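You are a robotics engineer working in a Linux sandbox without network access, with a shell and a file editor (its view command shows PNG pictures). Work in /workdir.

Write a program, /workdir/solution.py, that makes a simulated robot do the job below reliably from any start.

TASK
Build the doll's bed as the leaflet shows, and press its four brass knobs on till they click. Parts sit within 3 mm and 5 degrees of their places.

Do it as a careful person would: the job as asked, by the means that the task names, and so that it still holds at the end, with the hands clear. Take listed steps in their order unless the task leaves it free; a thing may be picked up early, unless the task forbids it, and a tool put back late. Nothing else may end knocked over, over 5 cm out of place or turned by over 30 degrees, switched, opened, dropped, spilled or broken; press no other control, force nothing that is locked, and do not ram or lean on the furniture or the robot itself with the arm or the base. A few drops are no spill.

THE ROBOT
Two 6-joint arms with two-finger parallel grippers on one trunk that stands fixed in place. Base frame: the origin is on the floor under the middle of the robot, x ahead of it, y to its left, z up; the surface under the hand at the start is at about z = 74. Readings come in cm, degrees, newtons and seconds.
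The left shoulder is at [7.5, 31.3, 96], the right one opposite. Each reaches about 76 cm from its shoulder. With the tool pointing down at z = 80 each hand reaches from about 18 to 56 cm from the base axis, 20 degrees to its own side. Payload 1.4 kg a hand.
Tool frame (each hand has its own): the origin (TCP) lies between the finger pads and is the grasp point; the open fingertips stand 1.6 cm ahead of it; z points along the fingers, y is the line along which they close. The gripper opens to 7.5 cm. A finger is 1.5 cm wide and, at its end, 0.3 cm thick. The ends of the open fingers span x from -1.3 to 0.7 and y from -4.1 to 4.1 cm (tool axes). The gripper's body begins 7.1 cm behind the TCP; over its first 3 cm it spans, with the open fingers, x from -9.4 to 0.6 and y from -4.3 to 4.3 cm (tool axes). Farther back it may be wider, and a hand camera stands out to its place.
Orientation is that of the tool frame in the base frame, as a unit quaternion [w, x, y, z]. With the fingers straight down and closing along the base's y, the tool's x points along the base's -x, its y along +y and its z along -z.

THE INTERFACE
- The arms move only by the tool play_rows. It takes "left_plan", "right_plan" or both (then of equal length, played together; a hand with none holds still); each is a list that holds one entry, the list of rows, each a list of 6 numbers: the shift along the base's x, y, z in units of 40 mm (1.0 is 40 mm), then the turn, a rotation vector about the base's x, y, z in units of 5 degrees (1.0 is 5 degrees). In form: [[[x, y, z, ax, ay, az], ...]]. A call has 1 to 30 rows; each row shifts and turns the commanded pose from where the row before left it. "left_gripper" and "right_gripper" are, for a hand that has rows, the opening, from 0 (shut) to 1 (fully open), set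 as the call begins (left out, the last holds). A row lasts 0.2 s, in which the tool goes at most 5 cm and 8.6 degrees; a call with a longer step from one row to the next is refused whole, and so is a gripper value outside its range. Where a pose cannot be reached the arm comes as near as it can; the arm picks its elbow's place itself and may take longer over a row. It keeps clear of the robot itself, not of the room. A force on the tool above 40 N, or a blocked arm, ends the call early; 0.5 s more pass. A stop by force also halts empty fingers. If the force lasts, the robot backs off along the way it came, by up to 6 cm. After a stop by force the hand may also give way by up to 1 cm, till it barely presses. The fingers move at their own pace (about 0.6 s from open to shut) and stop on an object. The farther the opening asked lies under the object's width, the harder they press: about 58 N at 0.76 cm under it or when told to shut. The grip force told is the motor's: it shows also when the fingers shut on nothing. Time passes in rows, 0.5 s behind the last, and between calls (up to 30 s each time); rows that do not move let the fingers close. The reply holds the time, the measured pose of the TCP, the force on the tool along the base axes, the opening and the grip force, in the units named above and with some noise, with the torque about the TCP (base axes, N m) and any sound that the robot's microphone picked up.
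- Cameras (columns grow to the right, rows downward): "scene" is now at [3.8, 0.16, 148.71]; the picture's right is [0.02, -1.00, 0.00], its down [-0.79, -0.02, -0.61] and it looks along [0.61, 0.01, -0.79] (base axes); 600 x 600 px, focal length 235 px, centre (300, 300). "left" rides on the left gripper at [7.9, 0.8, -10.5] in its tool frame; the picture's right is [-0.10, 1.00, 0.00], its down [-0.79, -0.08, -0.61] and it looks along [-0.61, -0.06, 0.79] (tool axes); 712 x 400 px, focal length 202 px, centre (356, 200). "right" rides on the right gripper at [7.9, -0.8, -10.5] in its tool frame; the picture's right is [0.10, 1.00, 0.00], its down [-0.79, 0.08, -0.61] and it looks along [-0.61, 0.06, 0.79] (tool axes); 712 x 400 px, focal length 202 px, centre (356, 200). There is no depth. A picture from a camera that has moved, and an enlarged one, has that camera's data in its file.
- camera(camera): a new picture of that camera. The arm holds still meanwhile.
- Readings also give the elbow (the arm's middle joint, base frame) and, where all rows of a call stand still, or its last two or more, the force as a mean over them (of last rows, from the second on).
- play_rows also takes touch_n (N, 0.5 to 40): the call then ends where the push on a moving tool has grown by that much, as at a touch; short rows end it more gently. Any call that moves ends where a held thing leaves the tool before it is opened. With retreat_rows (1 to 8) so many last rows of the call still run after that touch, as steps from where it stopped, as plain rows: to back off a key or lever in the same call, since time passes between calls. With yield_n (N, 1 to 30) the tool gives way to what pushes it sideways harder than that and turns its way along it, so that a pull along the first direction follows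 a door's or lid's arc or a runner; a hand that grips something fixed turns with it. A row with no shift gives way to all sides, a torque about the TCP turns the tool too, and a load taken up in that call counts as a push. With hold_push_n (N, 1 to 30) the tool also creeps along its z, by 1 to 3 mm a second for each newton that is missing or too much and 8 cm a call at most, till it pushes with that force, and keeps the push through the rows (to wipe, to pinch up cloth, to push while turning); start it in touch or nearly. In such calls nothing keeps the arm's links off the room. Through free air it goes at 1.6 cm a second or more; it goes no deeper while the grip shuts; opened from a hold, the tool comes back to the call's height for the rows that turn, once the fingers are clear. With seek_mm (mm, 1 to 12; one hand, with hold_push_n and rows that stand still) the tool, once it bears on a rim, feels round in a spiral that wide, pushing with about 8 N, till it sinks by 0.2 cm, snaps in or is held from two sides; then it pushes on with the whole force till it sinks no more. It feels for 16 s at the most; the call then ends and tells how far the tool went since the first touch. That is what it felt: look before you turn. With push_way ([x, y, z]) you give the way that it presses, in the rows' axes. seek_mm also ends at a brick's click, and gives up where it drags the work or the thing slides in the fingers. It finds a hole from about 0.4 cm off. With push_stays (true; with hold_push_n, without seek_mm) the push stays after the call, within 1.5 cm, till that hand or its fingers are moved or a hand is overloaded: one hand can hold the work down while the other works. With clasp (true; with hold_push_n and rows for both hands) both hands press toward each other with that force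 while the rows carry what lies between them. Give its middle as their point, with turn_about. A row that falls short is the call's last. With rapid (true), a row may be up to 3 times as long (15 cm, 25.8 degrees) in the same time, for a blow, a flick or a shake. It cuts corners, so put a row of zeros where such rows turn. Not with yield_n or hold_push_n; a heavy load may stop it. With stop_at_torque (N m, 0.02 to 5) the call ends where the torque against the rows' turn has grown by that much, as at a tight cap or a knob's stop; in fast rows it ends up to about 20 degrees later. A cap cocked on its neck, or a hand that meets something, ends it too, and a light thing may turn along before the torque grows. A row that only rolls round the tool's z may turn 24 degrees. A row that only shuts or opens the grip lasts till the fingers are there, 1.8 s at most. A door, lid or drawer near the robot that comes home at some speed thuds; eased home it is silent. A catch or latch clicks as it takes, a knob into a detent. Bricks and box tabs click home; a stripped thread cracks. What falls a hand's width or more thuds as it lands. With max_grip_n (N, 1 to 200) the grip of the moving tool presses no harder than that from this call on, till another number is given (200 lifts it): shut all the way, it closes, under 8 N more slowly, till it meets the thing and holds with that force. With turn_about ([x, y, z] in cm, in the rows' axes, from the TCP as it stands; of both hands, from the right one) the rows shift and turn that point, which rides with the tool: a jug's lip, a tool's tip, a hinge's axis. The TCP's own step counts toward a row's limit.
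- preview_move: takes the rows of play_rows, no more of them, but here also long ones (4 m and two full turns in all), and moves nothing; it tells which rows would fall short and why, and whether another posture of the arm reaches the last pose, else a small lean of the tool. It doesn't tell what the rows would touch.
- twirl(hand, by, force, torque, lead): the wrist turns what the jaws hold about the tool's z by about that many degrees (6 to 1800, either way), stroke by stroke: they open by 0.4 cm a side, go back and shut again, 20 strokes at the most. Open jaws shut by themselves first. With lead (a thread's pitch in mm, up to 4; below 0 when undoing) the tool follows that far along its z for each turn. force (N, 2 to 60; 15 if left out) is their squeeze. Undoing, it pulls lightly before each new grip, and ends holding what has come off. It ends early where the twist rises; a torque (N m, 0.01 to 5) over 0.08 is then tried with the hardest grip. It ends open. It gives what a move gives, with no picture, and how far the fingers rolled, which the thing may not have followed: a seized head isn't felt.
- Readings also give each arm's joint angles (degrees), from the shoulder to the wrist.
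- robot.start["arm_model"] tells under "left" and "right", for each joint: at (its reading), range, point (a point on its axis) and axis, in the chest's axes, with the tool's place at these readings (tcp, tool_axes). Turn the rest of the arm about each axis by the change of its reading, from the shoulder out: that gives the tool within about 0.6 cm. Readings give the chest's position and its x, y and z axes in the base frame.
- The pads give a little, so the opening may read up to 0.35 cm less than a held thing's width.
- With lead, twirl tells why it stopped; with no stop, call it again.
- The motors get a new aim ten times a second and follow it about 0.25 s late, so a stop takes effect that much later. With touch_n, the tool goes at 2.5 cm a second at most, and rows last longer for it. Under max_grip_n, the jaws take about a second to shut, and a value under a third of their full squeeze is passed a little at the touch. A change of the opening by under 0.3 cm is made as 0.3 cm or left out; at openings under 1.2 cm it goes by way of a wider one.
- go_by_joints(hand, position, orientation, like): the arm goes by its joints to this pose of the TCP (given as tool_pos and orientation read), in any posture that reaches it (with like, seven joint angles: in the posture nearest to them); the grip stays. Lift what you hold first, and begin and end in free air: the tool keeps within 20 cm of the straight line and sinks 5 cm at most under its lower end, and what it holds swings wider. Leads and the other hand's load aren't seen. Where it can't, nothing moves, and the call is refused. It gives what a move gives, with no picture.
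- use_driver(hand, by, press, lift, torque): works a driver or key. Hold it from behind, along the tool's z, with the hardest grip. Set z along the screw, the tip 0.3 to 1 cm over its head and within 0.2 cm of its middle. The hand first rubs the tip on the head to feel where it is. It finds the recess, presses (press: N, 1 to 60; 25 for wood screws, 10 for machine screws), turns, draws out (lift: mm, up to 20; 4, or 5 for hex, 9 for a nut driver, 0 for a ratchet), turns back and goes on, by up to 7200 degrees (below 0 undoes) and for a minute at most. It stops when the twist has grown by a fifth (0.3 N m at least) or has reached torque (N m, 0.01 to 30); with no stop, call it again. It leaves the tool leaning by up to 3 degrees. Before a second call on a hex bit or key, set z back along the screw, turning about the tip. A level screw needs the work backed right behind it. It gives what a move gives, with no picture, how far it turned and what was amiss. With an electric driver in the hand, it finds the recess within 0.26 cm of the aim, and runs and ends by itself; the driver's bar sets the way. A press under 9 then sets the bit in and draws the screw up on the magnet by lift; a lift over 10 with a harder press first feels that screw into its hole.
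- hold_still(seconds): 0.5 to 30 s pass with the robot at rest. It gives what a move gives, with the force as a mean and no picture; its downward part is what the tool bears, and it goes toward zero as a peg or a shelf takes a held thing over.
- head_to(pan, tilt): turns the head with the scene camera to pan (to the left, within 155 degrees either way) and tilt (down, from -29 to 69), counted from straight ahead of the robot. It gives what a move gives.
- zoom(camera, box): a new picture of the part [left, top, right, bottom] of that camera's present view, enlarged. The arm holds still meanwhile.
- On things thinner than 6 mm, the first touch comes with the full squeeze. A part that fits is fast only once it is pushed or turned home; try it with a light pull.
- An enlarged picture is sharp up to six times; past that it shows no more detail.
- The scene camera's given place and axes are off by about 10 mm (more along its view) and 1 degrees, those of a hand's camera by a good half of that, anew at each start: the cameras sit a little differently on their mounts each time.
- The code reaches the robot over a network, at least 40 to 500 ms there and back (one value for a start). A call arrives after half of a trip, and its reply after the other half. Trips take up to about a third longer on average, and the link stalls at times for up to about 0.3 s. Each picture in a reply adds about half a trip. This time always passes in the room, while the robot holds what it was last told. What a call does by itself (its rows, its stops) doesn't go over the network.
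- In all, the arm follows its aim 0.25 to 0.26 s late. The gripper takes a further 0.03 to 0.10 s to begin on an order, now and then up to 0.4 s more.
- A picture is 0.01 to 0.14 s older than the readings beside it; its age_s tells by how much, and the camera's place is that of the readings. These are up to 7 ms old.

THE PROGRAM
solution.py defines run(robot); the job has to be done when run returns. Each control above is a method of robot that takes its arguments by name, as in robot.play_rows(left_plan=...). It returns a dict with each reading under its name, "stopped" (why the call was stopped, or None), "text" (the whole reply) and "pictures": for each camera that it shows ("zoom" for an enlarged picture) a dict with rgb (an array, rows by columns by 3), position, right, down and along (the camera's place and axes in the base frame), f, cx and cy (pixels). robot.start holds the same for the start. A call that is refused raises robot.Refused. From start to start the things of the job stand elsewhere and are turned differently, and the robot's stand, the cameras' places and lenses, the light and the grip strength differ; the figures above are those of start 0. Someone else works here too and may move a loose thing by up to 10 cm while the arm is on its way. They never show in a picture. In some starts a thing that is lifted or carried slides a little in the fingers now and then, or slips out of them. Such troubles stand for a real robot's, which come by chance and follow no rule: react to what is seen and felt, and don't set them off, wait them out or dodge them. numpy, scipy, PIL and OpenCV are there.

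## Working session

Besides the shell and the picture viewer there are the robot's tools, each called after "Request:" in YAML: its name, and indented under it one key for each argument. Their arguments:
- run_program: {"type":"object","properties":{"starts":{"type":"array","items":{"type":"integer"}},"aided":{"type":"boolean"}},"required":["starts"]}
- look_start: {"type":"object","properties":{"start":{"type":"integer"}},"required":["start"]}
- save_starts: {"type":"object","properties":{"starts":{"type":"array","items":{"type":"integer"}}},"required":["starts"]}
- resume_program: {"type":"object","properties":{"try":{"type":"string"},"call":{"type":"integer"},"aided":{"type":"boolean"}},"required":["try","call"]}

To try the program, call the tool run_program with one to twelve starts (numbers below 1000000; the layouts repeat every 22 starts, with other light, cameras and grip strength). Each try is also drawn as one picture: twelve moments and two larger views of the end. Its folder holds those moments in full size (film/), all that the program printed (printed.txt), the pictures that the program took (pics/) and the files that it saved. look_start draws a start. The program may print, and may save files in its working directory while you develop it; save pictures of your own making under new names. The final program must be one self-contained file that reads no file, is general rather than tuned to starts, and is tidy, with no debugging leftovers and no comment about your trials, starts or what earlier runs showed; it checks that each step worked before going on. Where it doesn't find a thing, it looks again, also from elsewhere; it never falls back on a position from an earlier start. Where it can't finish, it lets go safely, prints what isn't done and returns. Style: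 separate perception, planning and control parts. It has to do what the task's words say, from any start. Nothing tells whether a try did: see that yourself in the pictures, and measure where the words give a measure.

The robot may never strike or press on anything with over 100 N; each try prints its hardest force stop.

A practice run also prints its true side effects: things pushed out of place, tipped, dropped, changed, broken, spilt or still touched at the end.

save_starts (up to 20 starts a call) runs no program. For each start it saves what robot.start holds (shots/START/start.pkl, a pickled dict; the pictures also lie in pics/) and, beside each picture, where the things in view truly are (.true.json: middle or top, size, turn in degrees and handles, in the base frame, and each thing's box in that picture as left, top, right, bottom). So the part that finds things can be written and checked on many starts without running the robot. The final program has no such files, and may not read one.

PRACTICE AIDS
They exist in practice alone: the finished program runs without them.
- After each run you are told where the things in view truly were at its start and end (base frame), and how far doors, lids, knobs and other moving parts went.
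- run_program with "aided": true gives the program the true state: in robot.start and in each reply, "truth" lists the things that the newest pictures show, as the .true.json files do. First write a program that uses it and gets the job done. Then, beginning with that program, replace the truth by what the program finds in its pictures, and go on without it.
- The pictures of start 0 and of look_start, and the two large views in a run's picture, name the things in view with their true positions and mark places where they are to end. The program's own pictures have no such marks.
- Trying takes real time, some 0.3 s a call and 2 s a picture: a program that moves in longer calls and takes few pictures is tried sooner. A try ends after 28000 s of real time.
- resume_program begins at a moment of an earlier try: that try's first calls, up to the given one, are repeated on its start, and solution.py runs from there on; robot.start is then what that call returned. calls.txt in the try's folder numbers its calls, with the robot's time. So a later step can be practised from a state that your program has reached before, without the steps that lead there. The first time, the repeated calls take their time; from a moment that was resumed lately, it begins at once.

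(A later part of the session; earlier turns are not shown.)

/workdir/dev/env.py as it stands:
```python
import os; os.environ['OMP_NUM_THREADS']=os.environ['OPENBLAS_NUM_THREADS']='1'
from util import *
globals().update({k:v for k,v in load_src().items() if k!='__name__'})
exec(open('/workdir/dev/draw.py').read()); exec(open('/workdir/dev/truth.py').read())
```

```bash
cd /workdir && cat dev/harness.py && cat dev/seq.py && cat dev/rp.py | head -90
```

```text
class Stop(BaseException): pass
H=dict(n=0,pics=0,depth=0,t0=time.time(),limit=1e9,job=None,fits=0)
def log(*a):
    j=H['job']; t=j.world.link.readings['time'] if j else 0
    H['log'].write(f"{H['n']:4d} {t:6.1f} "+' '*H['depth']+' '.join(f'{x:.2f}' if isinstance(x,float) else str(x) for x in a)+'\n'); H['log'].flush()
def rec(**k): pickle.dump(dict(n=H['n'],**k),H['rec']); H['rec'].flush()
def fp(p): return f'({p.p[0]:.2f},{p.p[1]:.2f},{p.p[2]:.2f} y{p.yaw:.1f} t{p.tilt:.1f})'
def hook(cls,name,before=None,after=None):
    old=getattr(cls,name)
    def new(self,*a,**k):
        c=before(self,*a,**k) if before else None
        H['depth']+=1
        try: r=old(self,*a,**k)
        finally: H['depth']-=1
        if after: after(self,c,r,*a,**k)
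        return r
    setattr(cls,name,new)
def install():
    np.set_printoptions(precision=2,suppress=True,linewidth=250)
    H['log']=open('log.txt','w'); H['rec']=open('rec.pkl','wb')
    def call_b(s,name,**k):
        if s.readings['time']>H['limit'] or os.path.exists('/workdir/dev/STOP'): raise Stop()
    def call_a(s,c,r,name,**k):
        H['n']+=1
        odd=[l for l in r['text'].split('\n') if not l.startswith(('time','left_','right_','chest','head pan','left joints','right joints','stops so far')) and l.strip()]
        if name in('camera','zoom'):
            for p in r['pictures'].values(): p['rgb']=np.ascontiguousarray(p['rgb']); H.setdefault('ids',{})[id(p['rgb'])]=(H['pics'],{q:v for q,v in p.items() if q!='rgb'}); H['pics']+=1
            odd=[l for l in odd if 'ound' in l or 'hear' in l]
        if odd or r['stopped']: log('!!',name,r['stopped'],' | '.join(odd)[:300])
    hook(Link,'call',call_b,call_a)
    def fol_a(s,c,r,path,*a,**k):
        rec(t='move',side=s.side,q0=c[0],lead=c[1],goal=path[-1],prev=path[-3:],rows=len(path),q=s.q,F=s.reading('contact_force'),T=s.reading('wrist_torque'))
        log('mv',s.side[0],len(path),'d',path[-1]-c[0],'e',s.q-path[-1])
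    hook(Drive,'follow',lambda s,*a,**k:(s.q,dict(zip((1,-1),s.leads(a[0][-1])))),fol_a)
    hook(Drive,'grip',None,lambda s,c,r,o:log('grip',float(o),'->',s.reading('width')))
    def tag(f):
        W=H['job'].world
        return 'bed' if f is W.bed else W.parts.index(f) if f in W.parts else None
    def vtag(v):
        W=H['job'].world; cams={id(W.scene):'scene',**{id(a.camera):a.side for a in W.arms}}
        return (cams[id(v.camera)],*H['ids'].get(id(v.rgb),(None,None)))
    def fit_b(s,views,suspects=None):
        s.update(); return snap(H['job']),{f:f.pose for f in [*(suspects or {}),*[a.tool for a in s.arms if any(v.camera is a.camera for v in views)]]},{tag(f):b for f,b in (suspects or {}).items()},list(s.parts),time.process_time(),{f:f.local for f in suspects or {}}
    def fit_a(s,c,r,views,suspects=None):
        rec(t='fit',k=H['fits'],before=c[0],after=snap(H['job']),views=[vtag(v) for v in views],arm=vtag(views[0])[0],suspects=c[2]); 
        o=f"FIT#{H['fits']} v{len(views)} q{r.quality():.2f}"; H['fits']+=1
        for f,p in c[1].items():
            g=c[5][f].gap_to(f.local) if f in c[5] else p.gap_to(f.pose)
            o+=f" | {getattr(f,'kind','bed' if f is s.bed else 'tool')} {g[0]:.2f},{g[1]:.1f}"+(f" q{r.quality(f):.2f}/{r.seen(f)} {fp(f.pose)}" if f.solid else '')
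        poor=[f'{p.kind}{fp(p.pose)}q{r.quality(p):.2f}/{r.seen(p)}' for p in s.parts if r.seen(p)>=10 and r.quality(p)<.4]; S=H['job'].planner.slots
        if s.bed in (suspects or {}) and S[0].part: o+=' | T'+fp(S[0].part.pose)+(f' S{S[1].pose.inv(S[1].part.pose.p)[:2]} {wrap(S[1].part.pose.yaw-S[0].part.pose.yaw,180):.1f}' if S[1].part else '')
        log(o,('POOR '+str(poor)) if poor else '',f'{time.process_time()-c[4]:.1f}s')
    hook(World,'forget',lambda s,p:log('FORGET',p.kind,fp(p.pose)))
    hook(World,'survey',lambda s:log('SURVEY'))
    hook(Planner,'lookout',None,lambda s,c,r,*a:log('lookout',r))
    def play_a(s,c,r,aims,opening=None):
        if H.get('pressing') and opening is None and len(aims)<=3 and not H.get('infollow'): log('bear lead',s.aim-s.q,'dq',s.q-H['pressing'][0],'F',s.reading('contact_force'),r)
    hook(Drive,'play',None,play_a)
    hook(Drive,'bearing_down',lambda s,q,n:(H.update(pressing=[q]),log('newtons',n)))
    hook(Drive,'bear_down',None,lambda s,*a:H.update(pressing=None))
    hook(World,'fit',fit_b,fit_a)
    def truth(kind=None):
        T=H['job'].world.link.readings.get('truth') or []; T=T['things'] if isinstance(T,dict) else T
        return T
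    def near_truth(part):
        T=[t for t in truth() if part.family in t['name']]
        if not T: return ''
        t=min(T,key=lambda t:norm(np.array(t['centre'])-part.middle)); return f"T{t['centre']} y{t['yaw']} t{t['tilt']} d{np.array(t['centre'])-part.middle}"
    H['near_truth']=near_truth
    def insp_a(s,c,r,part,arm):
        g=c.gap_to(nearest_twin(part.kind,part.pose,c)); log('inspect',r,part.kind,fp(part.pose),f'moved {g[0]:.2f},{g[1]:.0f}',near_truth(part)); rec(t='inspect',after=snap(H['job']),pics=H['pics'])
    hook(World,'inspect',lambda s,part,arm:part.pose,insp_a)
    hook(World,'confirm',None,lambda s,c,r,part,slot,arm:log('CONFIRM',r,slot.name,fp(part.pose),'slot',fp(slot.pose),near_truth(part),*([slot._offsets(part.pose).ravel()]+[near_truth(u.part) for u in slot.supports] if part.kind=='rail' else [])))
    hook(World,'find_missing',lambda s,*a,**k:list(s.parts),lambda s,c,r,*a,**k:len(c)!=len(s.parts) and log('found',[p.kind+fp(p.pose) for p in s.parts if p not in c]))
    hook(Hand,'steer',lambda s,b,g,k,above=0.,**kw:log('steer',s._miss(b,g,k,above)[1].round(1)),lambda s,c,r,b,g,k,above=0.,**kw:r and log('steered',r,s._miss(b,g,k,above)[1].round(1)))
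    def study_a(s,c,r,slot):
        p=s.load; G=[s._gate(slot)]; log('study off',*[((joint_points(p.kind,p.pose)-joint_points(p.kind,g))@g.R).ravel() for g in G],near_truth(p),*[near_truth(u.part) for u in slot.supports])
    hook(Hand,'_study',None,study_a)
    hook(Hand,'_enter',None,lambda s,c,r,*a:log('ENTER',r))
    hook(RailSlot,'slide',None,lambda s,c,r,p:log('SLIDE',r,s._offsets(p).ravel()))
    hook(Hand,'shunt',lambda s,c,slot:log('SHUNT',c.arm.side,f'lean {np.degrees(np.arccos(-c.pick.R[2,2])):.0f}'))
    hook(Hand,'_dip',None,lambda s,c,r,b,l:log('dip',float(b.pose.p[2]-l)))
    hook(World,'check_grip',None,lambda s,c,r,p,a:log('GRIP',p.kind,float(r)))
    hook(Hand,'_drag',lambda s,d:s.arm.tool.pose,lambda s,c,r,d:log('DRAG',d,s.arm.tool.pose.p-c.p))
    hook(Drive,'anchor',lambda s,q:s.q,lambda s,c,r,q:log('anchor',s.side[0],s.q-c))
    hook(Hand,'_roomiest',None,lambda s,c,r,*a:log('room',float(r[0]),float(r[1])))
    for n in('fill','shunt','square','press','take_stock'): hook(Job,n,lambda s,*a,n=n:(rec(t='step',state=snap(s)),log('----',n,*[x.name for x in a])))
    def stage_b(s,slot):
        if s.stage>=H.get('stage',99): raise Stop()
    hook(Job,'fill',stage_b)
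    hook(Job,'move',lambda s,c,slot:log('MOVE',c.part.kind,fp(c.part.pose),'->',slot.name if c.settled is None else 'park',fp(c.release),c.arm.side,f'cost {c.cost:.1f} rough {c.grasp.rough} lean {np.degrees(np.arccos(-c.pick.R[2,2])):.0f}'))
    hook(Hand,'press',lambda s,c,e:log('PRESS',fp(c.part.pose),c.arm.side,f'lean {np.degrees(np.arccos(-c.pick.R[2,2])):.0f}'),lambda s,c,r,*a:log('PRESSED',s.world.link.clicks))
    hook(Hand,'square',lambda s,c,slot:log('SQUARE',c.part.kind,c.arm.side,float(skew(slot))))
    oi=Setback.__init__
    def init(s,*a): oi(s,*a); log('SETBACK',*a)
    Setback.__init__=init
    globals()['print']=lambda *a:None
def layout_of(st):
    best=[]
    for k in range(20):
        d=json.load(open('/workdir/dev/layouts.json'))[str(k)]; best.append((norm(np.array(d)-np.r_[st['left_tool_pos'],st['right_tool_pos'],st['head pan, tilt']]),k))
    return min(best)
def run(robot):
    import builtins
    install(); cfg=json.load(open('/workdir/dev/cfg.json')); H['limit']=cfg.get('limit',1e9); H['stage']=cfg.get('stage',99); out=''
    try:
        if cfg.get('resume'):
            d,n=cfg['resume']; d='/workdir/runs/'+d; st=pickle.load(open(d+'/start.pkl','rb')); now=dict(robot.start)
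            job=Job(FakeRobot(st)); job.world.link.robot=robot; H['job']=job; H['n']=n
            restore(job,[r for r in records(d) if r['t']=='step' and r['n']==n][-1]['state']); job.prepare=lambda:None
        else:
            st=dict(robot.start); job=H['job']=Job(robot)
        pickle.dump(st,open('start.pkl','wb')); H['layout']=layout_of(st)[1]; log('cwd',os.getcwd(),layout_of(st))
        out=experiment(job,cfg)
    except Stop: out='stopped'
    except Exception: log(traceback.format_exc()); out=traceback.format_exc()[-200:]
    rec(t='end',state=snap(H['job'])); log('END',out)
    builtins.print(out,f"calls {H['n']} pics {H['pics']} real {time.time()-H['t0']:.0f} cpu {time.process_time():.0f}")
def experiment(job,cfg):
    Job.SETBACKS=cfg.get('setbacks',Job.SETBACKS)
    job.build(); job.withdraw(); return f'undone {job.undone()[:2]}'
"""sequential replay of the fits of one held part: seq.py KIND variant"""
import sys; sys.path.insert(0,'/workdir/dev')
from rp import *
import re
from multiprocessing import Pool
kind=sys.argv[1]
def one(a):
    name,var=a
    r=Run(name); W=r.W; loc=None; out=[]; o=dict(mis=.035,cap=99,anch=0,sy=.06,sa=.8); o.update(var)
    Fit.MISMATCH=o['mis']; Fit.BLUR=o['cap']; Fit.GRAIN=o.get('grain',0)
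    ks=[int(m[1]) for l in open(r.d+'/log.txt') if (m:=re.search(r'FIT#(\d+) v(\d).*?\| '+kind+r' [\d.]+,[\d.]+ q([\d.]+)/',l))][:8]
    for k in ks:
        V,arm,S=r.at(k); part=[h.load for h in r.job.hands.values() if h.load]
        if not part or part[0] not in S: continue
        part=part[0]
        if loc is not None: part.local=loc
        if o['anch']:
            n=part.local.R[:,1]*np.sign(part.local.R[1,1]); R=swing(n,EY); part.local=Pose(R@part.local.p*(1,0,1),R@part.local.R)
            s=np.sign(arm.camera.local.p[1])*o.get('bias',0); part.local=Pose((0,-.015*s,0),swing(EY,unit(np.array([.007*s,1,-.0045*s]))))@part.local
        S[part]=freedom((.35,o['sy'],.35),(o['sa'],4,o['sa']))
        f=W.fit(V,S); loc=part.local; n=loc.R[:,1]*np.sign(loc.R[1,1])
        out.append([*np.degrees(n[[0,2]]),*(joint_points(kind,loc)[:,1]*100),f.quality(part)*100])
    out=np.array(out); return f"{name[1:3]}_{name[9:]} n{len(out)} med {np.median(out,0).round(1)} sd {out.std(0).round(1)}"
if __name__=='__main__':
    runs=sys.argv[2].split(','); vs=eval(sys.argv[3])
    with Pool(2) as p: res=p.map(one,[(n,v) for v in vs for n in runs],1)
    for i,v in enumerate(vs): print(v); print('\n'.join(res[i*len(runs):(i+1)*len(runs)]))
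import sys; sys.path.insert(0,'/workdir/dev')
from env import *
exec(open('/workdir/dev/state.py').read())
class Run:
    def __init__(s,name):
        s.d='/workdir/runs/'+name; s.st=pickle.load(open(s.d+'/start.pkl','rb')); s.R=records(s.d); s.job=Job(FakeRobot(s.st)); s.W=s.job.world
        s.files=[f for f in sorted(glob.glob(s.d+'/pics/*.png'),key=lambda f:int(os.path.basename(f).split('_')[0])) if not os.path.basename(f).startswith('000')]
        s.cams={'scene':s.W.scene,**{a.side:a.camera for a in s.W.arms}}; s.fits={r['k']:r for r in s.R if r['t']=='fit'}
    def view(s,cam,i,meta=None): return View({**load_pic(s.files[i]),**(meta or {})},s.cams[cam])
    def at(s,k,when='before'):
        r=s.fits[k]; restore(s.job,r[when]); W=s.W; arm={a.side:a for a in W.arms}.get(r['arm'])
        return [s.view(*v) for v in r['views'] if v[1] is not None],arm,{(W.bed if t=='bed' else W.parts[t]):b for t,b in r['suspects'].items() if t is not None and when=='before'}
    def draw(s,V,scale=1): return [overlay(v,s.W.things+[s.W.board],s.W.screens,4,scale) for v in V]
if __name__=='__main__':
    r=Run(sys.argv[1]); ims=[]
    for k in sys.argv[2:]:
        k,*sel=k.split(':'); V,a,S=r.at(int(k.rstrip('b')),'before' if k[-1]=='b' else 'after'); ims+=r.draw([V[int(i)] for i in sel] if sel else V)
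    sheet(ims,2 if len(ims)!=3 else 3,'/tmp/l.png')
```

```bash
cd /workdir && cat src/b_models.py && cat dev/ev.sh
```

```text
# ======================================================================================
# Models of the parts (x along a part, z up, origin under its middle) and of the bed
# ======================================================================================

BOARD_HALF, BOARD_THICK, BOARD_RIM = np.array([18.0, 44.0]), 0.9, 0.4
END_SPACING, RAIL_X, RAIL_Z = 27.0, 5.8, 4.43
BAR_BOTTOM, NOTCH_FLOOR, BAR_TOP, PANEL_Z = 3.38, 5.85, 7.35, 7.45
SLAT_PITCH, SLAT_Z, TOOTH, SLOT_FLOOR = 4.8, 6.28, 2.66, 2.4
PEG_X, PEG_HEIGHT, KNOB_MIDDLE = 8.55, 0.7, 1.7
KNOB_BULK = np.array([0, 0, -0.3])
HOLDER_FLOOR, ARCH_HALF = 0.6, 6.7
POST_TOP = {"tall": 16.56, "short": 12.56}
PANELS = {"tall panel": (8.9, 11.1, 3.95), "short panel": (4.9, 6.08, 1.45)}  # shoulder, top, heart's tip


def ring(radius, z, normal, sides=16):
    points = lathe([(radius, z)], sides)
    return [(points[k - 1], points[k], normal) for k in range(sides)]


def end_solid(top):
    notch_in, notch_out = RAIL_X - 0.68, RAIL_X + 0.68
    half = [box(8.0, 9.6, -1.1, 1.1, 1.0, top),
            box(7.4, 8.0, 0.37, 1.1, 1.0, top),
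            box(7.4, 8.0, -1.1, -0.37, 1.0, top),
            box(7.4, 8.0, -0.37, 0.37, 1.0, PANEL_Z),
            prism([(-2.6, 0), (2.6, 0), (2.6, 0.45), (1.1, 1), (-1.1, 1), (-2.6, 0.45)], 0, 7.4, 9.6),
            prism([(notch_out, NOTCH_FLOOR), (7.4, NOTCH_FLOOR), (7.4, BAR_TOP), (notch_out + 0.15, BAR_TOP),
                   (notch_out, BAR_TOP - 0.15)], 1, -0.6, 0.6),
            lathe([(0.3, top), (0.3, top + 0.55), (0.19, top + PEG_HEIGHT)], 16) + (PEG_X, 0, 0)]
    side = [(notch_in, NOTCH_FLOOR), (notch_in, BAR_TOP - 0.15), (notch_in - 0.15, BAR_TOP)]
    bar = [box(-7.4, 7.4, -0.6, 0.6, BAR_BOTTOM, NOTCH_FLOOR),
           prism(side + [(-x, z) for x, z in side], 1, -0.6, 0.6)]
    bulk = mirrored([box(7.4, 9.6, -1.1, 1.1, 0, top), half[4], half[6]])
    return Solid(mirrored(half) + bar, bulk=bulk + [box(-7.4, 7.4, -0.6, 0.6, BAR_BOTTOM, BAR_TOP)])


def rail_solid():
    def tooth(x0, x1, bevel):
        return prism([(x0, 2.4), (x1, 2.4), (x1, 2.85), (x1 - bevel, 3), (x0 + 0.15, 3), (x0, 2.85)],
                     1, -0.6, 0.6)

    half = [box(14.18, 15.2, -0.6, 0.6, 0, 1.5), tooth(1.07, SLAT_PITCH - 1.07, 0.15),
            tooth(SLAT_PITCH + 1.07, 2 * SLAT_PITCH - 1.07, 0.15), tooth(2 * SLAT_PITCH + 1.07, 15.2, 0)]
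    return Solid(mirrored(half) + [box(-12.82, 12.82, -0.6, 0.6, 0, 1.5),
                                   box(-15.2, 15.2, -0.6, 0.6, 1.5, 2.4)])


def slat_solid():
    boss = [(-4.92, 0), (4.92, 0), (5.12, 0.3), (5.12, 0.6), (-5.12, 0.6), (-5.12, 0.3)]
    return Solid([box(-7, 7, -1, 1, 0.6, 1.5), prism(boss, 1, -1, 1)])


def panel_solid(shoulder, top, heart_tip):
    arch = [(ARCH_HALF * np.cos(a), shoulder + (top - shoulder) * np.sin(a))
            for a in np.linspace(0, np.pi, 17)]
    plate = [(-7.7, 0), (7.7, 0), (7.9, 0.25), (7.9, shoulder), (-7.9, shoulder), (-7.9, 0.25)]
    lobe = [(0, 0)] + [(0.72 + 0.85 * np.cos(a), 2.13 + 0.85 * np.sin(a))
                       for a in np.radians(np.linspace(-41, 148, 9))]
    heart = [((sx * a[0], 0.302 * sy, heart_tip + a[1]), (sx * b[0], 0.302 * sy, heart_tip + b[1]),
              (0, sy, 0)) for a, b in zip(lobe, lobe[1:]) for sx in (-1, 1) for sy in (-1, 1)]
    pieces = [prism(plate, 1, -0.3, 0.3), prism(arch, 1, -0.3, 0.3)]
    return Solid(pieces, heart, bulk=pieces)


def knob_solid():
    """The knob has its origin in the middle of the ball and its hole toward -z."""
    base = [(0.95, 0), (0.95, 0.4), (0.7, 0.7)]
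    ball = [(0.7, 0.7), (1.1, 1.3), (1.1, 2.1), (0.8, 2.6), (0.02, 2.8)]
    return Solid([lathe(profile, 32) - (0, 0, KNOB_MIDDLE) for profile in (base, ball)],
                 ring(0.33, -KNOB_MIDDLE, -EZ) + ring(0.803, 2.603 - KNOB_MIDDLE, EZ, 32), sharp=60)


def board_solid():
    """The board has its origin in the middle of the felt."""
    (x, y), (a, b) = BOARD_HALF, BOARD_HALF - BOARD_RIM
    felt = [(-a, -b, 0), (a, -b, 0), (a, b, 0), (-a, b, 0)]
    return Solid([box(-x, x, -y, y, -BOARD_THICK, 0)],
                 [(felt[k - 1], felt[k], (0, 0, 1)) for k in range(4)], spacing=0.25)


def holder_solid():
    return Solid(mirrored([box(-5, 5, 2.9, 4.5, 0.6, 2.8)], 1)
                 + [box(-5, 5, -2.1, 2.1, 0.6, 2.8), box(-5, 5, -4.5, 4.5, 0, 0.6)])


SOLIDS = {"tall end": end_solid(POST_TOP["tall"]), "short end": end_solid(POST_TOP["short"]),
          "rail": rail_solid(), "slat": slat_solid(), "knob": knob_solid(),
          **{kind: panel_solid(*heights) for kind, heights in PANELS.items()},
          "holder": holder_solid(), "board": board_solid(),
          "felt": Solid([prism(box(-1, 1, -1, 1, 0, 0)[::2, :2] * (BOARD_HALF - BOARD_RIM), 2, -0.05, 0)],
                        spacing=0.25)}

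COUNTS = {"tall end": 1, "short end": 1, "tall panel": 1, "short panel": 1, "slat": 5, "rail": 2, "knob": 4}

# The ways in which a part can lie, as turns about its own x axis, the usual one first.
ROLLS = {"end": (0, 90), "panel": (0, 90), "slat": (0, 90, -90, 180), "rail": (0, 90, -90),
         "knob": (90, 0, 162), "holder": (0,)}


def family(kind):
    return kind.split()[-1]


def nearest_roll(kind, pose):
    return max(ROLLS[family(kind)], key=lambda roll: pose.R[2] @ rot(EX, roll)[2])


def resting(kind, R, x, y, floor):
    """The pose in which a part with these axes rests on a floor, its middle over (x, y)."""
    solid = SOLIDS[kind]
    middle = R @ solid.centre
    return Pose((x - middle[0], y - middle[1], floor - (solid.corners @ R[2]).min()), R)
#!/bin/bash
# ev.sh RUN [FROM TO] : events only
awk -v a=${2:-0} -v b=${3:-99999} '$1>=a && $1<=b' /workdir/runs/$1/log.txt | grep -E "SETBACK|MOVE|SLIDE|CONFIRM|FORGET|!!|END|ENTER|PRESS |SQUARE|found|lookout None|Error" | sed 's/  */ /g; s/^ //; s/ slot (.*T\[/ T[/; s/ d\[.*//; s/ rough False//; s/\(\.[0-9]\)[0-9]/\1/g; s/ t0\.0)/)/g; s/,74\.9 / /g' | cut -d' ' -f1,3- | awk '{ if ($2=="ENTER") {e=e substr($3,1,1)} else { if (e!="") printf "%s ", e; e=""; print } }' | cut -c1-${4:-125}
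```

```bash
cd /workdir && grep -nE "CONFIRM.*rail|SLIDE|SHUNT|SETBACK|ENTER|study off" runs/025_start53/log.txt | sed 's/  */ /g' | awk '/rail/ || /SLIDE/ || /SHUNT/ || /SETBACK/' | cut -c1-330 | head -40; echo; grep -hE "CONFIRM.*rail" runs/025_*/log.txt | sed 's/  */ /g' | sed 's/.*CONFIRM/C/; s/(.*slot//; s/T\[[^]]*\] y[^ ]* t[^ ]* d\[[^]]*\]//g' | cut -c1-120 | head -60
```

```text
234: 198 279.1 CONFIRM False far rail (52.90,1.20,80.79 y88.7 t1.8) slot (53.01,1.13,79.33 y89.1 t0.0) T[51.8, 1.6, 82.3] y90.0 t2 d[-1.14 0.4 0.01] [0.06 0.22 1.51 0.09 0.01 1.4 ] T[46.1, -11.8, 81.5] y-91.0 t0 d[-0.9 0.43 -0.03] T[46.1, 15.1, 83.5] y-90.0 t0 d[-1.32 0.37 -0.03]
238: 200 286.1 SHUNT left lean 28
241: 203 292.3 SLIDE [-0. -0.31 -0. ] [ 0.01 0.25 1.51 -0.01 0.03 1.4 ]
256: 215 306.2 CONFIRM False far rail (52.97,0.95,80.52 y88.9 t3.1) slot (53.12,0.96,79.33 y89.2 t0.0) T[51.8, 1.3, 82.0] y90.0 t7 d[-1.25 0.31 -0.02] [ 0.06 0.22 1.52 -0.07 0.07 0.86] T[46.2, -12.0, 81.5] y-92.0 t0 d[-0.92 0.34 -0.03] T[46.1, 14.9, 83.5] y-91.0 t0 d[-1.42 0.18 -0.03]
258: 215 306.2 SHUNT left lean 27
262: 219 308.9 SLIDE [-0. -0.33 -0. ] [ 0.03 0.22 1.52 -0.09 0.07 0.86]
276: 230 319.8 CONFIRM False far rail (53.02,0.82,80.12 y88.9 t3.3) slot (53.12,0.85,79.33 y89.1 t0.0) T[51.9, 1.2, 81.7] y90.0 t4 d[-1.14 0.3 0.08] [ 0.04 0.16 1.54 -0.09 0.04 0.05] T[46.2, -12.1, 81.5] y-92.0 t0 d[-0.92 0.3 -0.03] T[46.1, 14.8, 83.5] y-91.0 t0 d[-1.43 0.19 -0.03]
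278: 230 319.8 SHUNT left lean 29
281: 233 321.8 SLIDE [-0. -0.31 -0. ] [ 0.01 0.17 1.54 -0.11 0.03 0.05]
296: 245 333.9 CONFIRM False far rail (53.04,0.57,80.11 y88.9 t3.2) slot (53.12,0.58,79.33 y89.1 t0.0) T[51.9, 1.0, 81.7] y90.0 t4 d[-1.16 0.35 0.09] [ 0.05 0.14 1.51 -0.08 0.03 0.04] T[46.2, -12.2, 81.5] y-93.0 t0 d[-0.92 0.37 -0.03] T[46.2, 14.6, 83.5] y-91.0 t0 d[-1.33 0.26 -0.03]
298: 245 333.9 SHUNT left lean 29
302: 249 336.7 SLIDE [-0. -0.32 -0. ] [ 0.02 0.14 1.51 -0.1 0.04 0.04]
318: 262 350.4 CONFIRM False far rail (53.04,0.40,80.12 y88.9 t3.1) slot (53.13,0.44,79.33 y89.1 t0.0) T[51.9, 0.8, 81.7] y90.0 t4 d[-1.16 0.32 0.08] [ 0.03 0.13 1.5 -0.11 0.05 0.08] T[46.2, -12.4, 81.5] y-94.0 t0 d[-0.93 0.24 -0.03] T[46.2, 14.4, 83.5] y-91.0 t0 d[-1.35 0.2 -0.03]
320: 262 350.4 SHUNT left lean 29
323: 265 352.1 SLIDE [-0.01 -0.33 -0. ] [ 0.03 0.14 1.5 -0.12 0.06 0.08]
339: 278 365.5 CONFIRM False far rail (53.05,0.17,80.12 y88.9 t3.1) slot (53.14,0.20,79.33 y89.1 t0.0) T[51.9, 0.6, 81.7] y90.0 t4 d[-1.17 0.35 0.08] [ 0.04 0.13 1.5 -0.1 0.04 0.08] T[46.2, -12.5, 81.5] y-95.0 t0 d[-0.94 0.3 -0.03] T[46.2, 14.2, 83.5] y-91.0 t0 d[-1.36 0.23 -0.03]
341: 278 365.5 SHUNT left lean 29
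345: 282 368.2 SLIDE [-0.01 -0.34 -0. ] [ 0.04 0.13 1.5 -0.1 0.07 0.08]
360: 294 380.7 CONFIRM False far rail (53.06,-0.09,80.11 y88.8 t3.1) slot (53.14,-0.05,79.33 y89.0 t0.0) T[51.9, 0.3, 81.7] y90.0 t4 d[-1.18 0.31 0.09] [ 0.04 0.12 1.48 -0.11 0.04 0.07] T[46.2, -12.7, 81.5] y-96.0 t0 d[-0.94 0.27 -0.03] T[46.2, 13.9, 83.5] y-92.0 t0 d[-1.39 0.15 -0.03]
362: 294 380.7 SHUNT left lean 29
365: 297 382.5 SLIDE [-0.01 -0.36 -0. ] [ 0.06 0.12 1.48 -0.1 0.04 0.07]
382: 311 397.8 CONFIRM False far rail (53.09,-0.42,80.10 y88.7 t3.1) slot (53.17,-0.37,79.33 y88.8 t0.0) T[51.9, 0.0, 81.7] y89.0 t4 d[-1.21 0.34 0.1 ] [ 0.03 0.11 1.47 -0.13 0.04 0.07] T[46.2, -12.9, 81.5] y-97.0 t0 d[-0.94 0.26 -0.03] T[46.3, 13.6, 83.6] y-92.0 t0 d[-1.35 0.16 0.07]
386: 313 404.5 SHUNT right lean 29
389: 317 410.3 SLIDE [-0.01 -0.38 -0. ] [ 0.08 0.13 1.47 -0.09 0.06 0.07]
405: 331 424.2 CONFIRM False far rail (53.10,-0.66,80.12 y88.6 t3.0) slot (53.17,-0.61,79.33 y88.7 t0.0) T[51.9, -0.3, 81.7] y89.0 t4 d[-1.21 0.28 0.08] [ 0.04 0.1 1.49 -0.13 0.05 0.1 ] T[46.2, -13.1, 81.5] y-98.0 t0 d[-0.93 0.19 -0.03] T[46.3, 13.3, 83.5] y-92.0 t0 d[-1.39 0.06 -0.03]
407: 331 424.2 SHUNT right lean 30
410: 335 426.4 SLIDE [-0.01 -0.4 -0. ] [ 0.1 0.11 1.49 -0.08 0.06 0.1 ]
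424: 347 438.5 CONFIRM False far rail (53.11,-0.78,80.11 y88.5 t3.0) slot (53.17,-0.74,79.33 y88.7 t0.0) T[51.9, -0.4, 81.7] y89.0 t4 d[-1.21 0.3 0.09] [ 0.05 0.1 1.49 -0.12 0.04 0.08] T[46.2, -13.2, 81.5] y-98.0 t0 d[-0.93 0.19 -0.03] T[46.3, 13.2, 83.5] y-92.0 t0 d[-1.4 0.1 -0.03]
426: 347 438.5 SHUNT right lean 30
430: 352 441.6 SLIDE [-0.01 -0.38 -0. ] [ 0.08 0.12 1.49 -0.1 0.04 0.08]
446: 366 456.8 CONFIRM False far rail (53.11,-0.96,80.11 y88.4 t3.1) slot (53.17,-0.95,79.33 y88.6 t0.0) T[52.0, -0.6, 81.7] y89.0 t4 d[-1.12 0.28 0.09] [ 0.08 0.1 1.5 -0.11 0.02 0.06] T[46.2, -13.3, 81.5] y-99.0 t0 d[-0.91 0.22 -0.03] T[46.4, 13.0, 83.5] y-92.0 t0 d[-1.31 0.09 -0.03]
448: 366 456.8 SHUNT right lean 30
451: 370 459.0 SLIDE [-0.01 -0.41 -0. ] [ 0.11 0.1 1.5 -0.1 0.02 0.06]
466: 383 473.1 CONFIRM False far rail (53.10,-1.15,80.12 y88.3 t3.1) slot (53.16,-1.14,79.33 y88.4 t0.0) T[52.0, -0.8, 81.7] y89.0 t4 d[-1.11 0.27 0.08] [ 0.09 0.09 1.51 -0.12 0.02 0.06] T[46.1, -13.4, 81.5] y-100.0 t0 d[-0.98 0.25 -0.03] T[46.4, 12.9, 83.5] y-92.0 t0 d[-1.34 0.16 -0.03]
468: 383 473.1 SHUNT right lean 30
472: 388 476.2 SLIDE [-0.01 -0.42 -0. ] [ 0.12 0.11 1.51 -0.1 0.01 0.06]
489: 403 492.9 CONFIRM False far rail (53.12,-1.46,80.12 y88.1 t3.1) slot (53.17,-1.46,79.33 y88.3 t0.0) T[52.0, -1.1, 81.7] y89.0 t4 d[-1.12 0.28 0.08] [ 0.1 0.1 1.53 -0.11 0.02 0.06] T[46.1, -13.6, 81.5] y-101.0 t0 d[-0.98 0.27 -0.03] T[46.4, 12.6, 83.5] y-92.0 t0 d[-1.4 0.19 -0.03]
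491: 403 492.9 SHUNT right lean 30
494: 407 495.0 SLIDE [-0.01 -0.44 -0. ] [ 0.14 0.11 1.53 -0.1 0. 0.06]
510: 421 509.1 CONFIRM False far rail (53.12,-1.64,80.12 y88.0 t3.1) slot (53.17,-1.63,79.33 y88.2 t0.0) T[52.0, -1.2, 81.7] y89.0 t4 d[-1.12 0.36 0.08] [ 0.11 0.07 1.51 -0.13 0.02 0.06] T[46.1, -13.7, 81.5] y-102.0 t0 d[-0.97 0.28 -0.03] T[46.5, 12.4, 83.5] y-92.0 t0 d[-1.31 0.13 -0.03]

C False far rail  (46.22,-2.54,79.33 y90.2 t0.0)  [ 0.01 -0.02 1.32 -0.05 0.01 -0.04]  
C True far rail  (46.18,-2.37,79.33 y90.1 t0.0)  [ 0.09 0.07 0.04 -0.05 0.03 0.01]  
C True near rail  (34.47,-2.32,79.33 y90.1 t0.0)  [-0.03 0.02 0. -0.03 -0.01 0.07]  
C False far rail  (51.87,-5.49,79.33 y89.8 t0.0)  [-0. -0.01 0.07 0.12 -0.02 1.48]  
C True far rail  (51.91,-5.55,79.33 y90.0 t0.0)  [-0.03 0. 0.01 -0.08 0.02 0.05]  
C False near rail  (40.25,-5.67,79.33 y89.9 t0.0)  [ 0.1 0.02 0.02 0.04 -0. 1.41]  
C True near rail  (40.22,-5.49,79.33 y90.0 t0.0)  [ 0.02 0.04 0.07 -0.09 0.04 0.04]  
C True far rail  (52.34,-7.76,79.33 y89.8 t0.0)  [-0.02 -0.01 0.01 -0.03 -0.02 -0.04]  
C True near rail  (40.70,-7.74,79.33 y89.8 t0.0)  [ 0.03 0.01 -0.02 -0.01 -0.02 0.01]  
C False far rail  (50.34,-0.62,79.33 y90.4 t0.0)  [-0.04 0.15 1.54 -0.1 -0. 0.01]  
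C False far rail  (50.40,-0.71,79.33 y90.5 t0.0)  [-0.01 0.16 1.51 -0.13 0.06 0.11]  
C True far rail  (50.40,-0.75,79.33 y90.5 t0.0)  [-0.01 -0.03 0.01 -0.08 0.03 0.02]  
C False near rail  (38.57,-0.77,79.33 y89.7 t0.0)  [ 0.26 0. 1.51 0.23 -0.02 1.49]  
C True near rail  (38.60,-0.77,79.33 y89.7 t0.0)  [ 0.02 0.03 0.11 -0.11 0.02 0.05]  
C True far rail  (47.67,-10.48,79.33 y90.6 t0.0)  [-0.07 -0.04 0.06 -0.09 0.01 -0.05]  
C False near rail  (36.02,-10.73,79.33 y90.4 t0.0)  [ 0.03 -0.05 1.43 -0.05 -0.03 0.01]  
C False near rail  (36.00,-10.61,79.33 y90.5 t0.0)  [ 0.07 0.02 1.59 -0.14 -0. 0.14]  
C True near rail  (36.02,-10.72,79.33 y90.5 t0.0)  [ 0.1 0.05 0.17 -0.12 0.01 0.1 ]  
C False far rail  (46.30,1.36,79.33 y89.5 t0.0)  [ 0.05 -0.03 -0.02 0.01 -0.06 1.36]  
C True far rail  (46.32,1.21,79.33 y89.5 t0.0)  [ 0.06 0.03 0.07 -0.06 0.05 0.01]  
C True near rail  (34.60,1.51,79.33 y89.6 t0.0)  [-0.07 0. -0.01 -0.08 0.03 0.08]  
C True far rail  (49.11,-5.33,79.33 y90.9 t0.0)  [ 0. -0.02 0.01 -0.02 0.01 -0.05]  
C False near rail  (37.50,-5.48,79.33 y91.0 t0.0)  [ 0.04 -0.02 0.01 0.14 0.01 1.6 ]  
C False near rail  (37.47,-5.77,79.33 y91.0 t0.0)  [ 0.05 0.01 0.08 -0.07 0.01 1.42]  
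C True near rail  (37.48,-5.78,79.33 y91.0 t0.0)  [ 0. 0. 0.04 -0.1 0.03 0.07]  
C False far rail  (53.01,1.13,79.33 y89.1 t0.0)  [0.06 0.22 1.51 0.09 0.01 1.4 ]  
C False far rail  (53.12,0.96,79.33 y89.2 t0.0)  [ 0.06 0.22 1.52 -0.07 0.07 0.86]  
C False far rail  (53.12,0.85,79.33 y89.1 t0.0)  [ 0.04 0.16 1.54 -0.09 0.04 0.05]  
C False far rail  (53.12,0.58,79.33 y89.1 t0.0)  [ 0.05 0.14 1.51 -0.08 0.03 0.04]  
C False far rail  (53.13,0.44,79.33 y89.1 t0.0)  [ 0.03 0.13 1.5 -0.11 0.05 0.08]  
C False far rail  (53.14,0.20,79.33 y89.1 t0.0)  [ 0.04 0.13 1.5 -0.1 0.04 0.08]  
C False far rail  (53.14,-0.05,79.33 y89.0 t0.0)  [ 0.04 0.12 1.48 -0.11 0.04 0.07]  
C False far rail  (53.17,-0.37,79.33 y88.8 t0.0)  [ 0.03 0.11 1.47 -0.13 0.04 0.07]  
C False far rail  (53.17,-0.61,79.33 y88.7 t0.0)  [ 0.04 0.1 1.49 -0.13 0.05 0.1 ]  
C False far rail  (53.17,-0.74,79.33 y88.7 t0.0)  [ 0.05 0.1 1.49 -0.12 0.04 0.08]  
C False far rail  (53.17,-0.95,79.33 y88.6 t0.0)  [ 0.08 0.1 1.5 -0.11 0.02 0.06]  
C False far rail  (53.16,-1.14,79.33 y88.4 t0.0)  [ 0.09 0.09 1.51 -0.12 0.02 0.06]  
C False far rail  (53.17,-1.46,79.33 y88.3 t0.0)  [ 0.1 0.1 1.53 -0.11 0.02 0.06]  
C False far rail  (53.17,-1.63,79.33 y88.2 t0.0)  [ 0.11 0.07 1.51 -0.13 0.02 0.06]  
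C False far rail  (53.17,-1.86,79.33 y88.1 t0.0)  [ 0.12 0.07 1.51 -0.11 0.02 0.06]  
C False far rail  (53.16,-2.09,79.33 y88.0 t0.0)  [ 0.15 0.07 1.52 -0.11 0.02 0.07]  
C False far rail  (53.16,-2.36,79.33 y87.8 t0.0)  [ 0.14 0.06 1.5 -0.12 0.03 0.07]  
C False far rail  (53.14,-2.56,79.33 y87.7 t0.0)  [ 0.16 0.07 1.52 -0.12 0.01 0.06]  
C False far rail  (53.13,-2.88,79.33 y87.5 t0.0)  [ 0.19 0.07 1.52 -0.1 -0. 0.06]  
C False far rail  (53.12,-3.04,79.33 y87.4 t0.0)  [ 0.18 0.07 1.52 -0.12 0.01 0.08]  
C False far rail  (53.11,-3.33,79.33 y87.2 t0.0)  [ 0.18 0.07 1.5 -0.13 0.02 0.08]  
C False far rail  (53.11,-3.66,79.33 y87.0 t0.0)  [ 0.22 0.11 1.53 -0.11 0. 0.07]  
C False far rail  (53.07,-4.01,79.33 y86.7 t0.0)  [ 0.24 0.11 1.51 -0.11 -0.01 0.05]  
C False far rail  (46.67,-14.59,79.33 y89.8 t0.0)  [0.03 0.01 0.1 0.1 0.01 1.53]  
C True far rail  (46.75,-14.86,79.33 y90.0 t0.0)  [ 0.07 0.05 0.04 -0.09 -0.06 -0.03]  
C True near rail  (35.07,-14.69,79.33 y90.1 t0.0)  [-0.02 0.03 0.03 -0.03 -0.01 -0.02]  
C True far rail  (51.75,2.15,79.33 y90.5 t0.0)  [ 0.04 -0.02 0.01 0.02 -0.02 -0.02]  
C True near rail  (40.12,1.98,79.33 y90.5 t0.0)  [ 0.1 0.03 0.04 -0. 0.02 0.04]  
C False far rail  (51.77,-1.00,79.33 y90.3 t0.0)  [-0.07 -0.07 1.48 0.01 0. 1.38]  
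C False far rail  (51.91,-1.23,79.33 y90.5 t0.0)  [-0.03 -0.01 1.41 -0.12 0.04 0.08]  
C False far rail  (51.91,-1.26,79.33 y90.5 t0.0)  [-0.03 -0.03 1.39 -0.12 0.06 0.1 ]  
C True far rail  (51.92,-1.45,79.33 y90.5 t0.0)  [ 0.01 -0.01 -0.04 -0.07 0.05 0.05]  
C True near rail  (39.96,-1.33,79.33 y89.2 t0.0)  [ 0.03 0.03 -0.03 -0.04 -0.03 0.01]  
C False far rail  (51.81,-2.00,79.33 y89.4 t0.0)  [-0.17 -0.03 1.57 -0.19 0. 0.06]  
C True far rail  (51.88,-2.06,79.33 y89.4 t0.0)  [ 0.05 -0.01 0.03 -0.05 0.01 0.03]  
```

```bash
cd /workdir && cat src/h_drive.py
```

```text
# ======================================================================================
# Control: driving the soft joints
# ======================================================================================

class Setback(Exception):
    """A step didn't work; the job goes on from what it then finds."""


class Link:
    """The connection to the robot; keeps the newest readings and counts the knobs heard to snap on."""

    def __init__(self, robot):
        self.robot, self.readings, self.clicks = robot, dict(robot.start), 0

    def call(self, name, **arguments):
        try:
            reply = getattr(self.robot, name)(**arguments)
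        except self.robot.Refused as refusal:
            raise Setback(f"{name} was refused: {refusal}") from refusal
        self.readings = {**self.readings, **reply}
        heard = " ".join(line for line in reply["text"].splitlines() if line.startswith("heard"))
        self.clicks += ("snap" in heard or "click" in heard) - ("pop" in heard)
        return reply

    def picture(self, camera, box=None):
        if box is None:
            return self.call("camera", camera=camera)["pictures"][camera]
        return self.call("zoom", camera=camera, box=[int(v) for v in box])["pictures"]["zoom"]


def eased(rows):
    """Shares of a way, one for each row, that begin and end slowly."""
    return (1 - np.cos(np.linspace(0, np.pi, max(1, int(np.ceil(rows))) + 1)[1:])) / 2


class Drive:
    """Moves one arm along joint paths.

    A joint moves only when its aim leads it by more than its friction, so the aim runs ahead by
    that much and is put back on the joint at the end, which keeps it from creeping on. Friction
    grows with the load and is uneven, so the leads are corrected by what each move falls short:
    a little for good, and more for as long as the joint stays near that angle.
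    """

    FRICTION = np.array([0.6, 0.58, 0.7, 1.6, 1.26, 0.98])
    FRICTION_BY_LOAD = np.array([0, 0.96, 0.45, 0, 0, 0])
    DROOP = np.array([0, -0.35, -0.25, -0.1, 0, 0])
    SCATTER = np.array([0.1, 0.16, 0.36, 0.24, 0.13, 0.11])
    STIFFNESS = np.array([80, 80, 80, 10, 10, 10])  # N m per radian
    ROW_SHIFT, ROW_TURN = 4.6, 8.0

    def __init__(self, link, side):
        self.link, self.side = link, side
        self.linkage = Linkage(link.readings["arm_model"][side], link.readings["chest position"])
        self.aim, self.adrift, self.plays = self.q, True, 0
        self.lasting, self.passing, self.learnt_at = np.zeros((2, 6)), np.zeros((2, 6)), self.q

    def reading(self, name):
        return self.link.readings[f"{self.side}_{name}"]

    def _kept(self, q):
        return np.exp(-np.abs(q - self.learnt_at) / 1.5)

    def leads(self, q):
        """By how much the aims have to lead at these angles: forward, and backward."""
        friction = self.FRICTION + self.FRICTION_BY_LOAD * np.abs(np.r_[0, self.linkage.levers(q), 0])
        return self.DROOP + [friction, -friction] + self.lasting + self._kept(q) * self.passing

    def idle(self, q):
        """The aims that leave the joints at rest at these angles."""
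        return q + self.DROOP + self.lasting.mean(0)

    @property
    def q(self):
        """Joint angles, sharpened by the finer reading of the tool's pose."""
        q = self.linkage.from_reading(self.reading("joint angles"))
        w, x, y, z = self.reading("orientation")
        read = Pose(self.reading("tool_pos"), Rotation.from_quat([x, y, z, w]).as_matrix())
        noise = np.r_[np.full(3, 0.012), np.full(3, 0.0009), np.full(6, 0.04)]
        rows = np.vstack([self.linkage.jacobian(q), np.eye(6)]) / noise[:, None]
        miss = np.r_[self.linkage.pose(q).twist_to(read), np.zeros(6)] / noise
        return q + np.linalg.lstsq(rows, miss, rcond=None)[0]

    def anchor(self, q):
        """Sets the aim outright, in free air; where the robot refuses that, it stays as it was."""
        pose = self.linkage.pose(q)
        x, y, z, w = Rotation.from_matrix(pose.R).as_quat().tolist()
        self.plays = 0
        with contextlib.suppress(Setback):
            self.link.call("go_by_joints", hand=self.side, position=pose.p.tolist(), orientation=[w, x, y, z],
                           like=[float(angle) for angle in self.reading("joint angles")])
            self.aim, self.adrift = np.array(q, float), False

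    def refresh(self):
        """Rids the aim of the small errors that rows add up to."""
        if self.plays > 15:
            self.anchor(self.idle(self.q))

    def _rows_needed(self, a, b):
        shift, turn = self.linkage.pose(a).gap_to(self.linkage.pose(b))
        return max(shift / self.ROW_SHIFT, turn / self.ROW_TURN, np.abs(b - a).max() / 12)

    def play(self, aims, opening=None):
        """Plays joint aims as rows; returns why the arm stopped short, or None."""
        chain, options = [self.aim], {}
        for aim in np.clip(aims, self.linkage.low + 0.3, self.linkage.high - 0.3):
            count = max(1, int(np.ceil(self._rows_needed(chain[-1], aim))))
            chain.extend(np.linspace(chain[-1], aim, count + 1)[1:])
        poses = [self.linkage.pose(aim) for aim in chain]
        twists = np.array([a.twist_to(b) for a, b in zip(poses, poses[1:])])
        rows = np.c_[twists[:, :3] / 4, np.degrees(twists[:, 3:]) / 5]
        if opening is not None:
            options[f"{self.side}_gripper"] = float(np.clip(opening / FULL_OPENING, 0, 1))
        for begin in range(0, len(rows), 30):
            part = rows[begin:begin + 30]
            reply = self.link.call("play_rows", **{f"{self.side}_plan": [part.tolist()]}, **options)
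            self.aim, self.plays = chain[begin + len(part)], self.plays + 1
            if reply["stopped"] or "out of reach" in reply["text"]:
                self.aim, self.adrift = self.q, True
                return reply["stopped"] or "a pose was out of reach"
        return None

    def grip(self, opening):
        return self.play([self.aim], opening)

    def follow(self, path, opening=None, adapt=True):
        """Goes through joint angles, one set for each row."""
        start = turning = self.q
        aims, ways = [], np.zeros(6)
        for q in path:
            moving = np.abs(q - turning) > 0.03
            ways, turning = np.where(moving, np.sign(q - turning), ways), np.where(moving, q, turning)
            aims.append(np.select([ways > 0, ways < 0], list(q + self.leads(q)), self.idle(q)))
        stopped = self.play(aims + aims[-1:] + [self.idle(path[-1])], opening)
        if adapt and not stopped:
            self._adapt(ways, path[-1], np.abs(self.q - start) < 0.08)
        return stopped

    def _adapt(self, ways, goal, stuck):
        short, used = np.clip(goal - self.q, -0.6, 0.6), np.array([ways > 0, ways < 0])
        gain = np.where(stuck, 0.95 * used, 0.6 * used + 0.2 * used[::-1])
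        self.passing = np.clip(self._kept(goal) * self.passing + gain * short, -0.9, 0.9)
        self.lasting = np.clip(self.lasting + 0.06 * used * ~stuck * short, -0.5, 0.5)
        self.learnt_at = goal

    def travel(self, waypoints, opening=None):
        """Goes straight, by the joints, from waypoint to waypoint."""
        if self.adrift:
            self.anchor(self.q - (0, 3, 0, 0, 0, 0))
        legs = zip([self.q] + waypoints, waypoints)
        path = [a + share * (b - a) for a, b in legs for share in eased(self._rows_needed(a, b) / 0.62)]
        stopped = self.follow(path, opening)
        if not stopped:
            self.refresh()
        return stopped

    def bearing_down(self, q, newtons):
        """How far the aims have to lead for the tool to push straight down with a force."""
        torque = np.degrees(self.linkage.jacobian(q)[2]) / 100 * -newtons
        return np.degrees(torque / self.STIFFNESS)

    def bear_down(self, forces):
        """Pushes straight down with one force after another till a click is heard, and eases off again."""
        q, clicks = self.q, self.link.clicks
        for newtons in forces:
            stopped = self.play([self.idle(q) + self.bearing_down(q, newtons)] * 2)
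            slack = self.reading("contact_force")[2] < 0.75 * newtons - 13
            if slack:  # under the load the robot has dropped the aim
                self.aim, self.adrift = self.q, True
            if stopped or slack or self.link.clicks > clicks:
                break
        self.play(np.linspace(self.aim, self.idle(self.q), 4)[1:])
```

```bash
cd /workdir && python - <<'E'
import json,glob,collections
c=collections.Counter()
for f in glob.glob('shots/*/pics/*scene.true.json')+glob.glob('shots/*/*scene.true.json'):
    T=json.load(open(f)); T=T['things'] if isinstance(T,dict) else T
    for t in T: c[(t['name'].split()[-1] if not t['name'][-1].isdigit() else t['name'].split()[-2],round(t.get('tilt',-1)/10)*10)]+=1
print(sorted(c.items()))
E
dev/ev.sh 025_start58 0 400 170 | head -40; cat dev/state.py | head -60
```

```text
[(('board', 0), 10), (('end', 0), 33), (('holder', 0), 16), (('knob', 70), 1), (('knob', 80), 1), (('knob', 90), 75), (('knob', 160), 1), (('panel', 0), 40), (('rail', 0), 40), (('slat', 0), 95), (('slat', 10), 1), (('slat', 20), 1), (('slat', 90), 2)]
8 found ['tall end(60.5,23.7 y0.7)', 'short end(53.2,-4.5 y129.9)', 'tall panel(53.5,-25.9,75.5 y0.8)', 'short panel(53.4,-20.9,75.5 y0.7)', 'slat(42.8,47.7 y78.2)', 'sla
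17 MOVE slat (39.9,20.4 y147.0) -> park (38.2,46.4,75.1 y80.9) left cost 4.2 lean 15
20 MOVE knob (41.4,-9.3,76.0 y22.2 t89.0) -> park (38.5,-31.3,76.2 y-113.9 t90.0) right cost 3.5 lean 14
36 MOVE knob (42.3,0.4,76.0 y79.2 t89.0) -> park (37.5,50.0,76.2 y-71.1 t90.0) left cost 6.0 lean 46
52 MOVE tall end (60.8,23.4 y1.2) -> tall end (45.9,15.5 y0.7) left cost 1.8 lean 30
81 CONFIRM True tall end (45.8,15.5 y0.7) T[46.3, 15.5, 83.5] y-90.0 t0
81 MOVE short end (53.2,-4.6 y129.9) -> short end (46.1,-11.4 y0.7) right cost 1.9 lean 30
122 CONFIRM True short end (46.1,-11.3 y0.5) T[46.3, -11.3, 81.5] y-90.0 t0
122 MOVE rail (51.8,30.4 y0.5) -> park (47.7,3.5,75.1 y-4.3) left cost 5.1 lean 15
137 MOVE rail (47.7,3.5 y-4.3) -> far rail (51.8,2.1,79.3 y90.8) right cost 2.3 lean 30
T 211 CONFIRM True far rail (51.7,2.1,79.3 y90.5 t0.2) T[46.3, 15.6, 83.5] y-90.0 t0
211 MOVE rail (51.8,34.9 y0.8) -> near rail (40.1,2.0,79.3 y-89.5) left cost 2.3 lean 30
T 258 CONFIRM True near rail (40.0,2.0,79.3 y90.4 t0.2) T[46.3, 15.6, 83.5] y-90.0 t0
258 MOVE slat (42.8,47.7 y80.2) -> slat 5 (45.8,11.6,81.2 y0.2) left cost 0.8 lean 30
T 299 CONFIRM True slat 5 (45.8,11.7,81.1 y0.9 t0.8) T[46.2, 11.7, 82.0] y-180.0 t0
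299 MOVE slat (49.0,46.1 y90.4) -> slat 1 (46.0,-7.5,81.1 y0.8) left cost 1.5 lean 30
T 340 CONFIRM True slat 1 (45.9,-7.3,81.2 y0.5 t0.3) T[46.1, -7.5, 82.0] y-180.0 t0
340 MOVE slat (54.2,46.1 y90.2) -> slat 4 (45.9,6.9,81.1 y0.5) left cost 1.2 lean 30
import pickle,time,traceback,os,json,glob
def _P(p): return (p.p.copy(),p.R.copy())
def snap(job):
    W=job.world; tags={id(W.bed):'bed',**{id(a.tool):a.side for a in W.arms},**{id(p):k for k,p in enumerate(W.parts)}}
    def part(p): return dict(kind=p.kind,local=_P(p.local),parent=tags.get(id(p.parent)),doubt=p.doubt)
    idx=lambda p: W.parts.index(p) if p in W.parts else None
    cams={id(W.scene):'scene',**{id(a.camera):a.side for a in W.arms}}
    S=job.planner.slots
    return dict(scene=_P(W.scene.local),board=_P(W.board.local),bed=_P(W.bed.local),felt={cams[id(k)]:v for k,v in W.felt.items()},
        readings={k:v for k,v in W.link.readings.items() if k not in('pictures','arm_model')},clicked=[k for k,s in enumerate(S) if s.part in job.clicked],
        arms=[dict(cam=_P(a.camera.local),x=a.calibration.x.copy(),P=a.calibration.P.copy(),at=a.calibration.looked_at.copy(),aim=a.drive.aim.copy(),adrift=a.drive.adrift,lead=(a.drive.lasting.copy(),a.drive.passing.copy(),a.drive.learnt_at.copy()),
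                   load=idx(job.hands[a].load),origin=job.hands[a].origin and _P(job.hands[a].origin),grasp=job.hands[a].grasp and (_P(job.hands[a].grasp.local),job.hands[a].grasp.width)) for a in W.arms],
        parts=[part(p) for p in W.parts],holder=W.holder and part(W.holder),site=S and _P(S[0].pose@Pose((0,-END_SPACING/2,0))),slots=[idx(s.part) for s in S])
def restore(job,s,readings=True):
    W=job.world; cams={'scene':W.scene,**{a.side:a.camera for a in W.arms}}
    def part(d):
        p=Part(d['kind'],Pose(*d['local'])); p.doubt=d['doubt']; return p
    W.scene.local,W.board.local,W.bed.local=(Pose(*s[k]) for k in('scene','board','bed')); W.felt={cams[k]:v for k,v in s['felt'].items()}
    if readings: W.link.readings={**W.link.readings,**s['readings']}
    W.parts=[part(d) for d in s['parts']]; W.holder=s['holder'] and part(s['holder'])
    tags={'bed':W.bed,None:None,**{a.side:a.tool for a in W.arms},**dict(enumerate(W.parts))}
    for p,d in zip(W.parts,s['parts']): p.parent=tags[d['parent']]
    for a,d in zip(W.arms,s['arms']):
        a.camera.local=Pose(*d['cam']); c=a.calibration; c.x,c.P,c.looked_at=d['x'].copy(),d['P'].copy(),d['at'].copy(); a.drive.aim=d['aim']; a.drive.adrift=d.get('adrift',False)
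        if isinstance(d['lead'],tuple): a.drive.lasting,a.drive.passing,a.drive.learnt_at=d['lead']
        h=job.hands[a]; h.taken_at=a.tool.pose; h.origin=d.get('origin') and Pose(*d['origin']); h.load=None if d['load'] is None else W.parts[d['load']]; h.grasp=d['grasp'] and Grasp(Pose(*d['grasp'][0]),d['grasp'][1],0)
    if s['site']:
        job.planner.slots=bed_slots(Pose(*s['site']))
        for sl,k in zip(job.planner.slots,s['slots']):
            if k is not None: sl.part=W.parts[k]; sl.part.slot=sl
        job.clicked={job.planner.slots[k].part for k in s.get("clicked",[])}
    W.update()
class FakeRobot:
    Refused=RuntimeError
    def __init__(s,st): s.start=st
def records(d):
    out=[]
    with open(d+'/rec.pkl','rb') as f:
        while True:
            try: out.append(pickle.load(f))
            except Exception: return out
```

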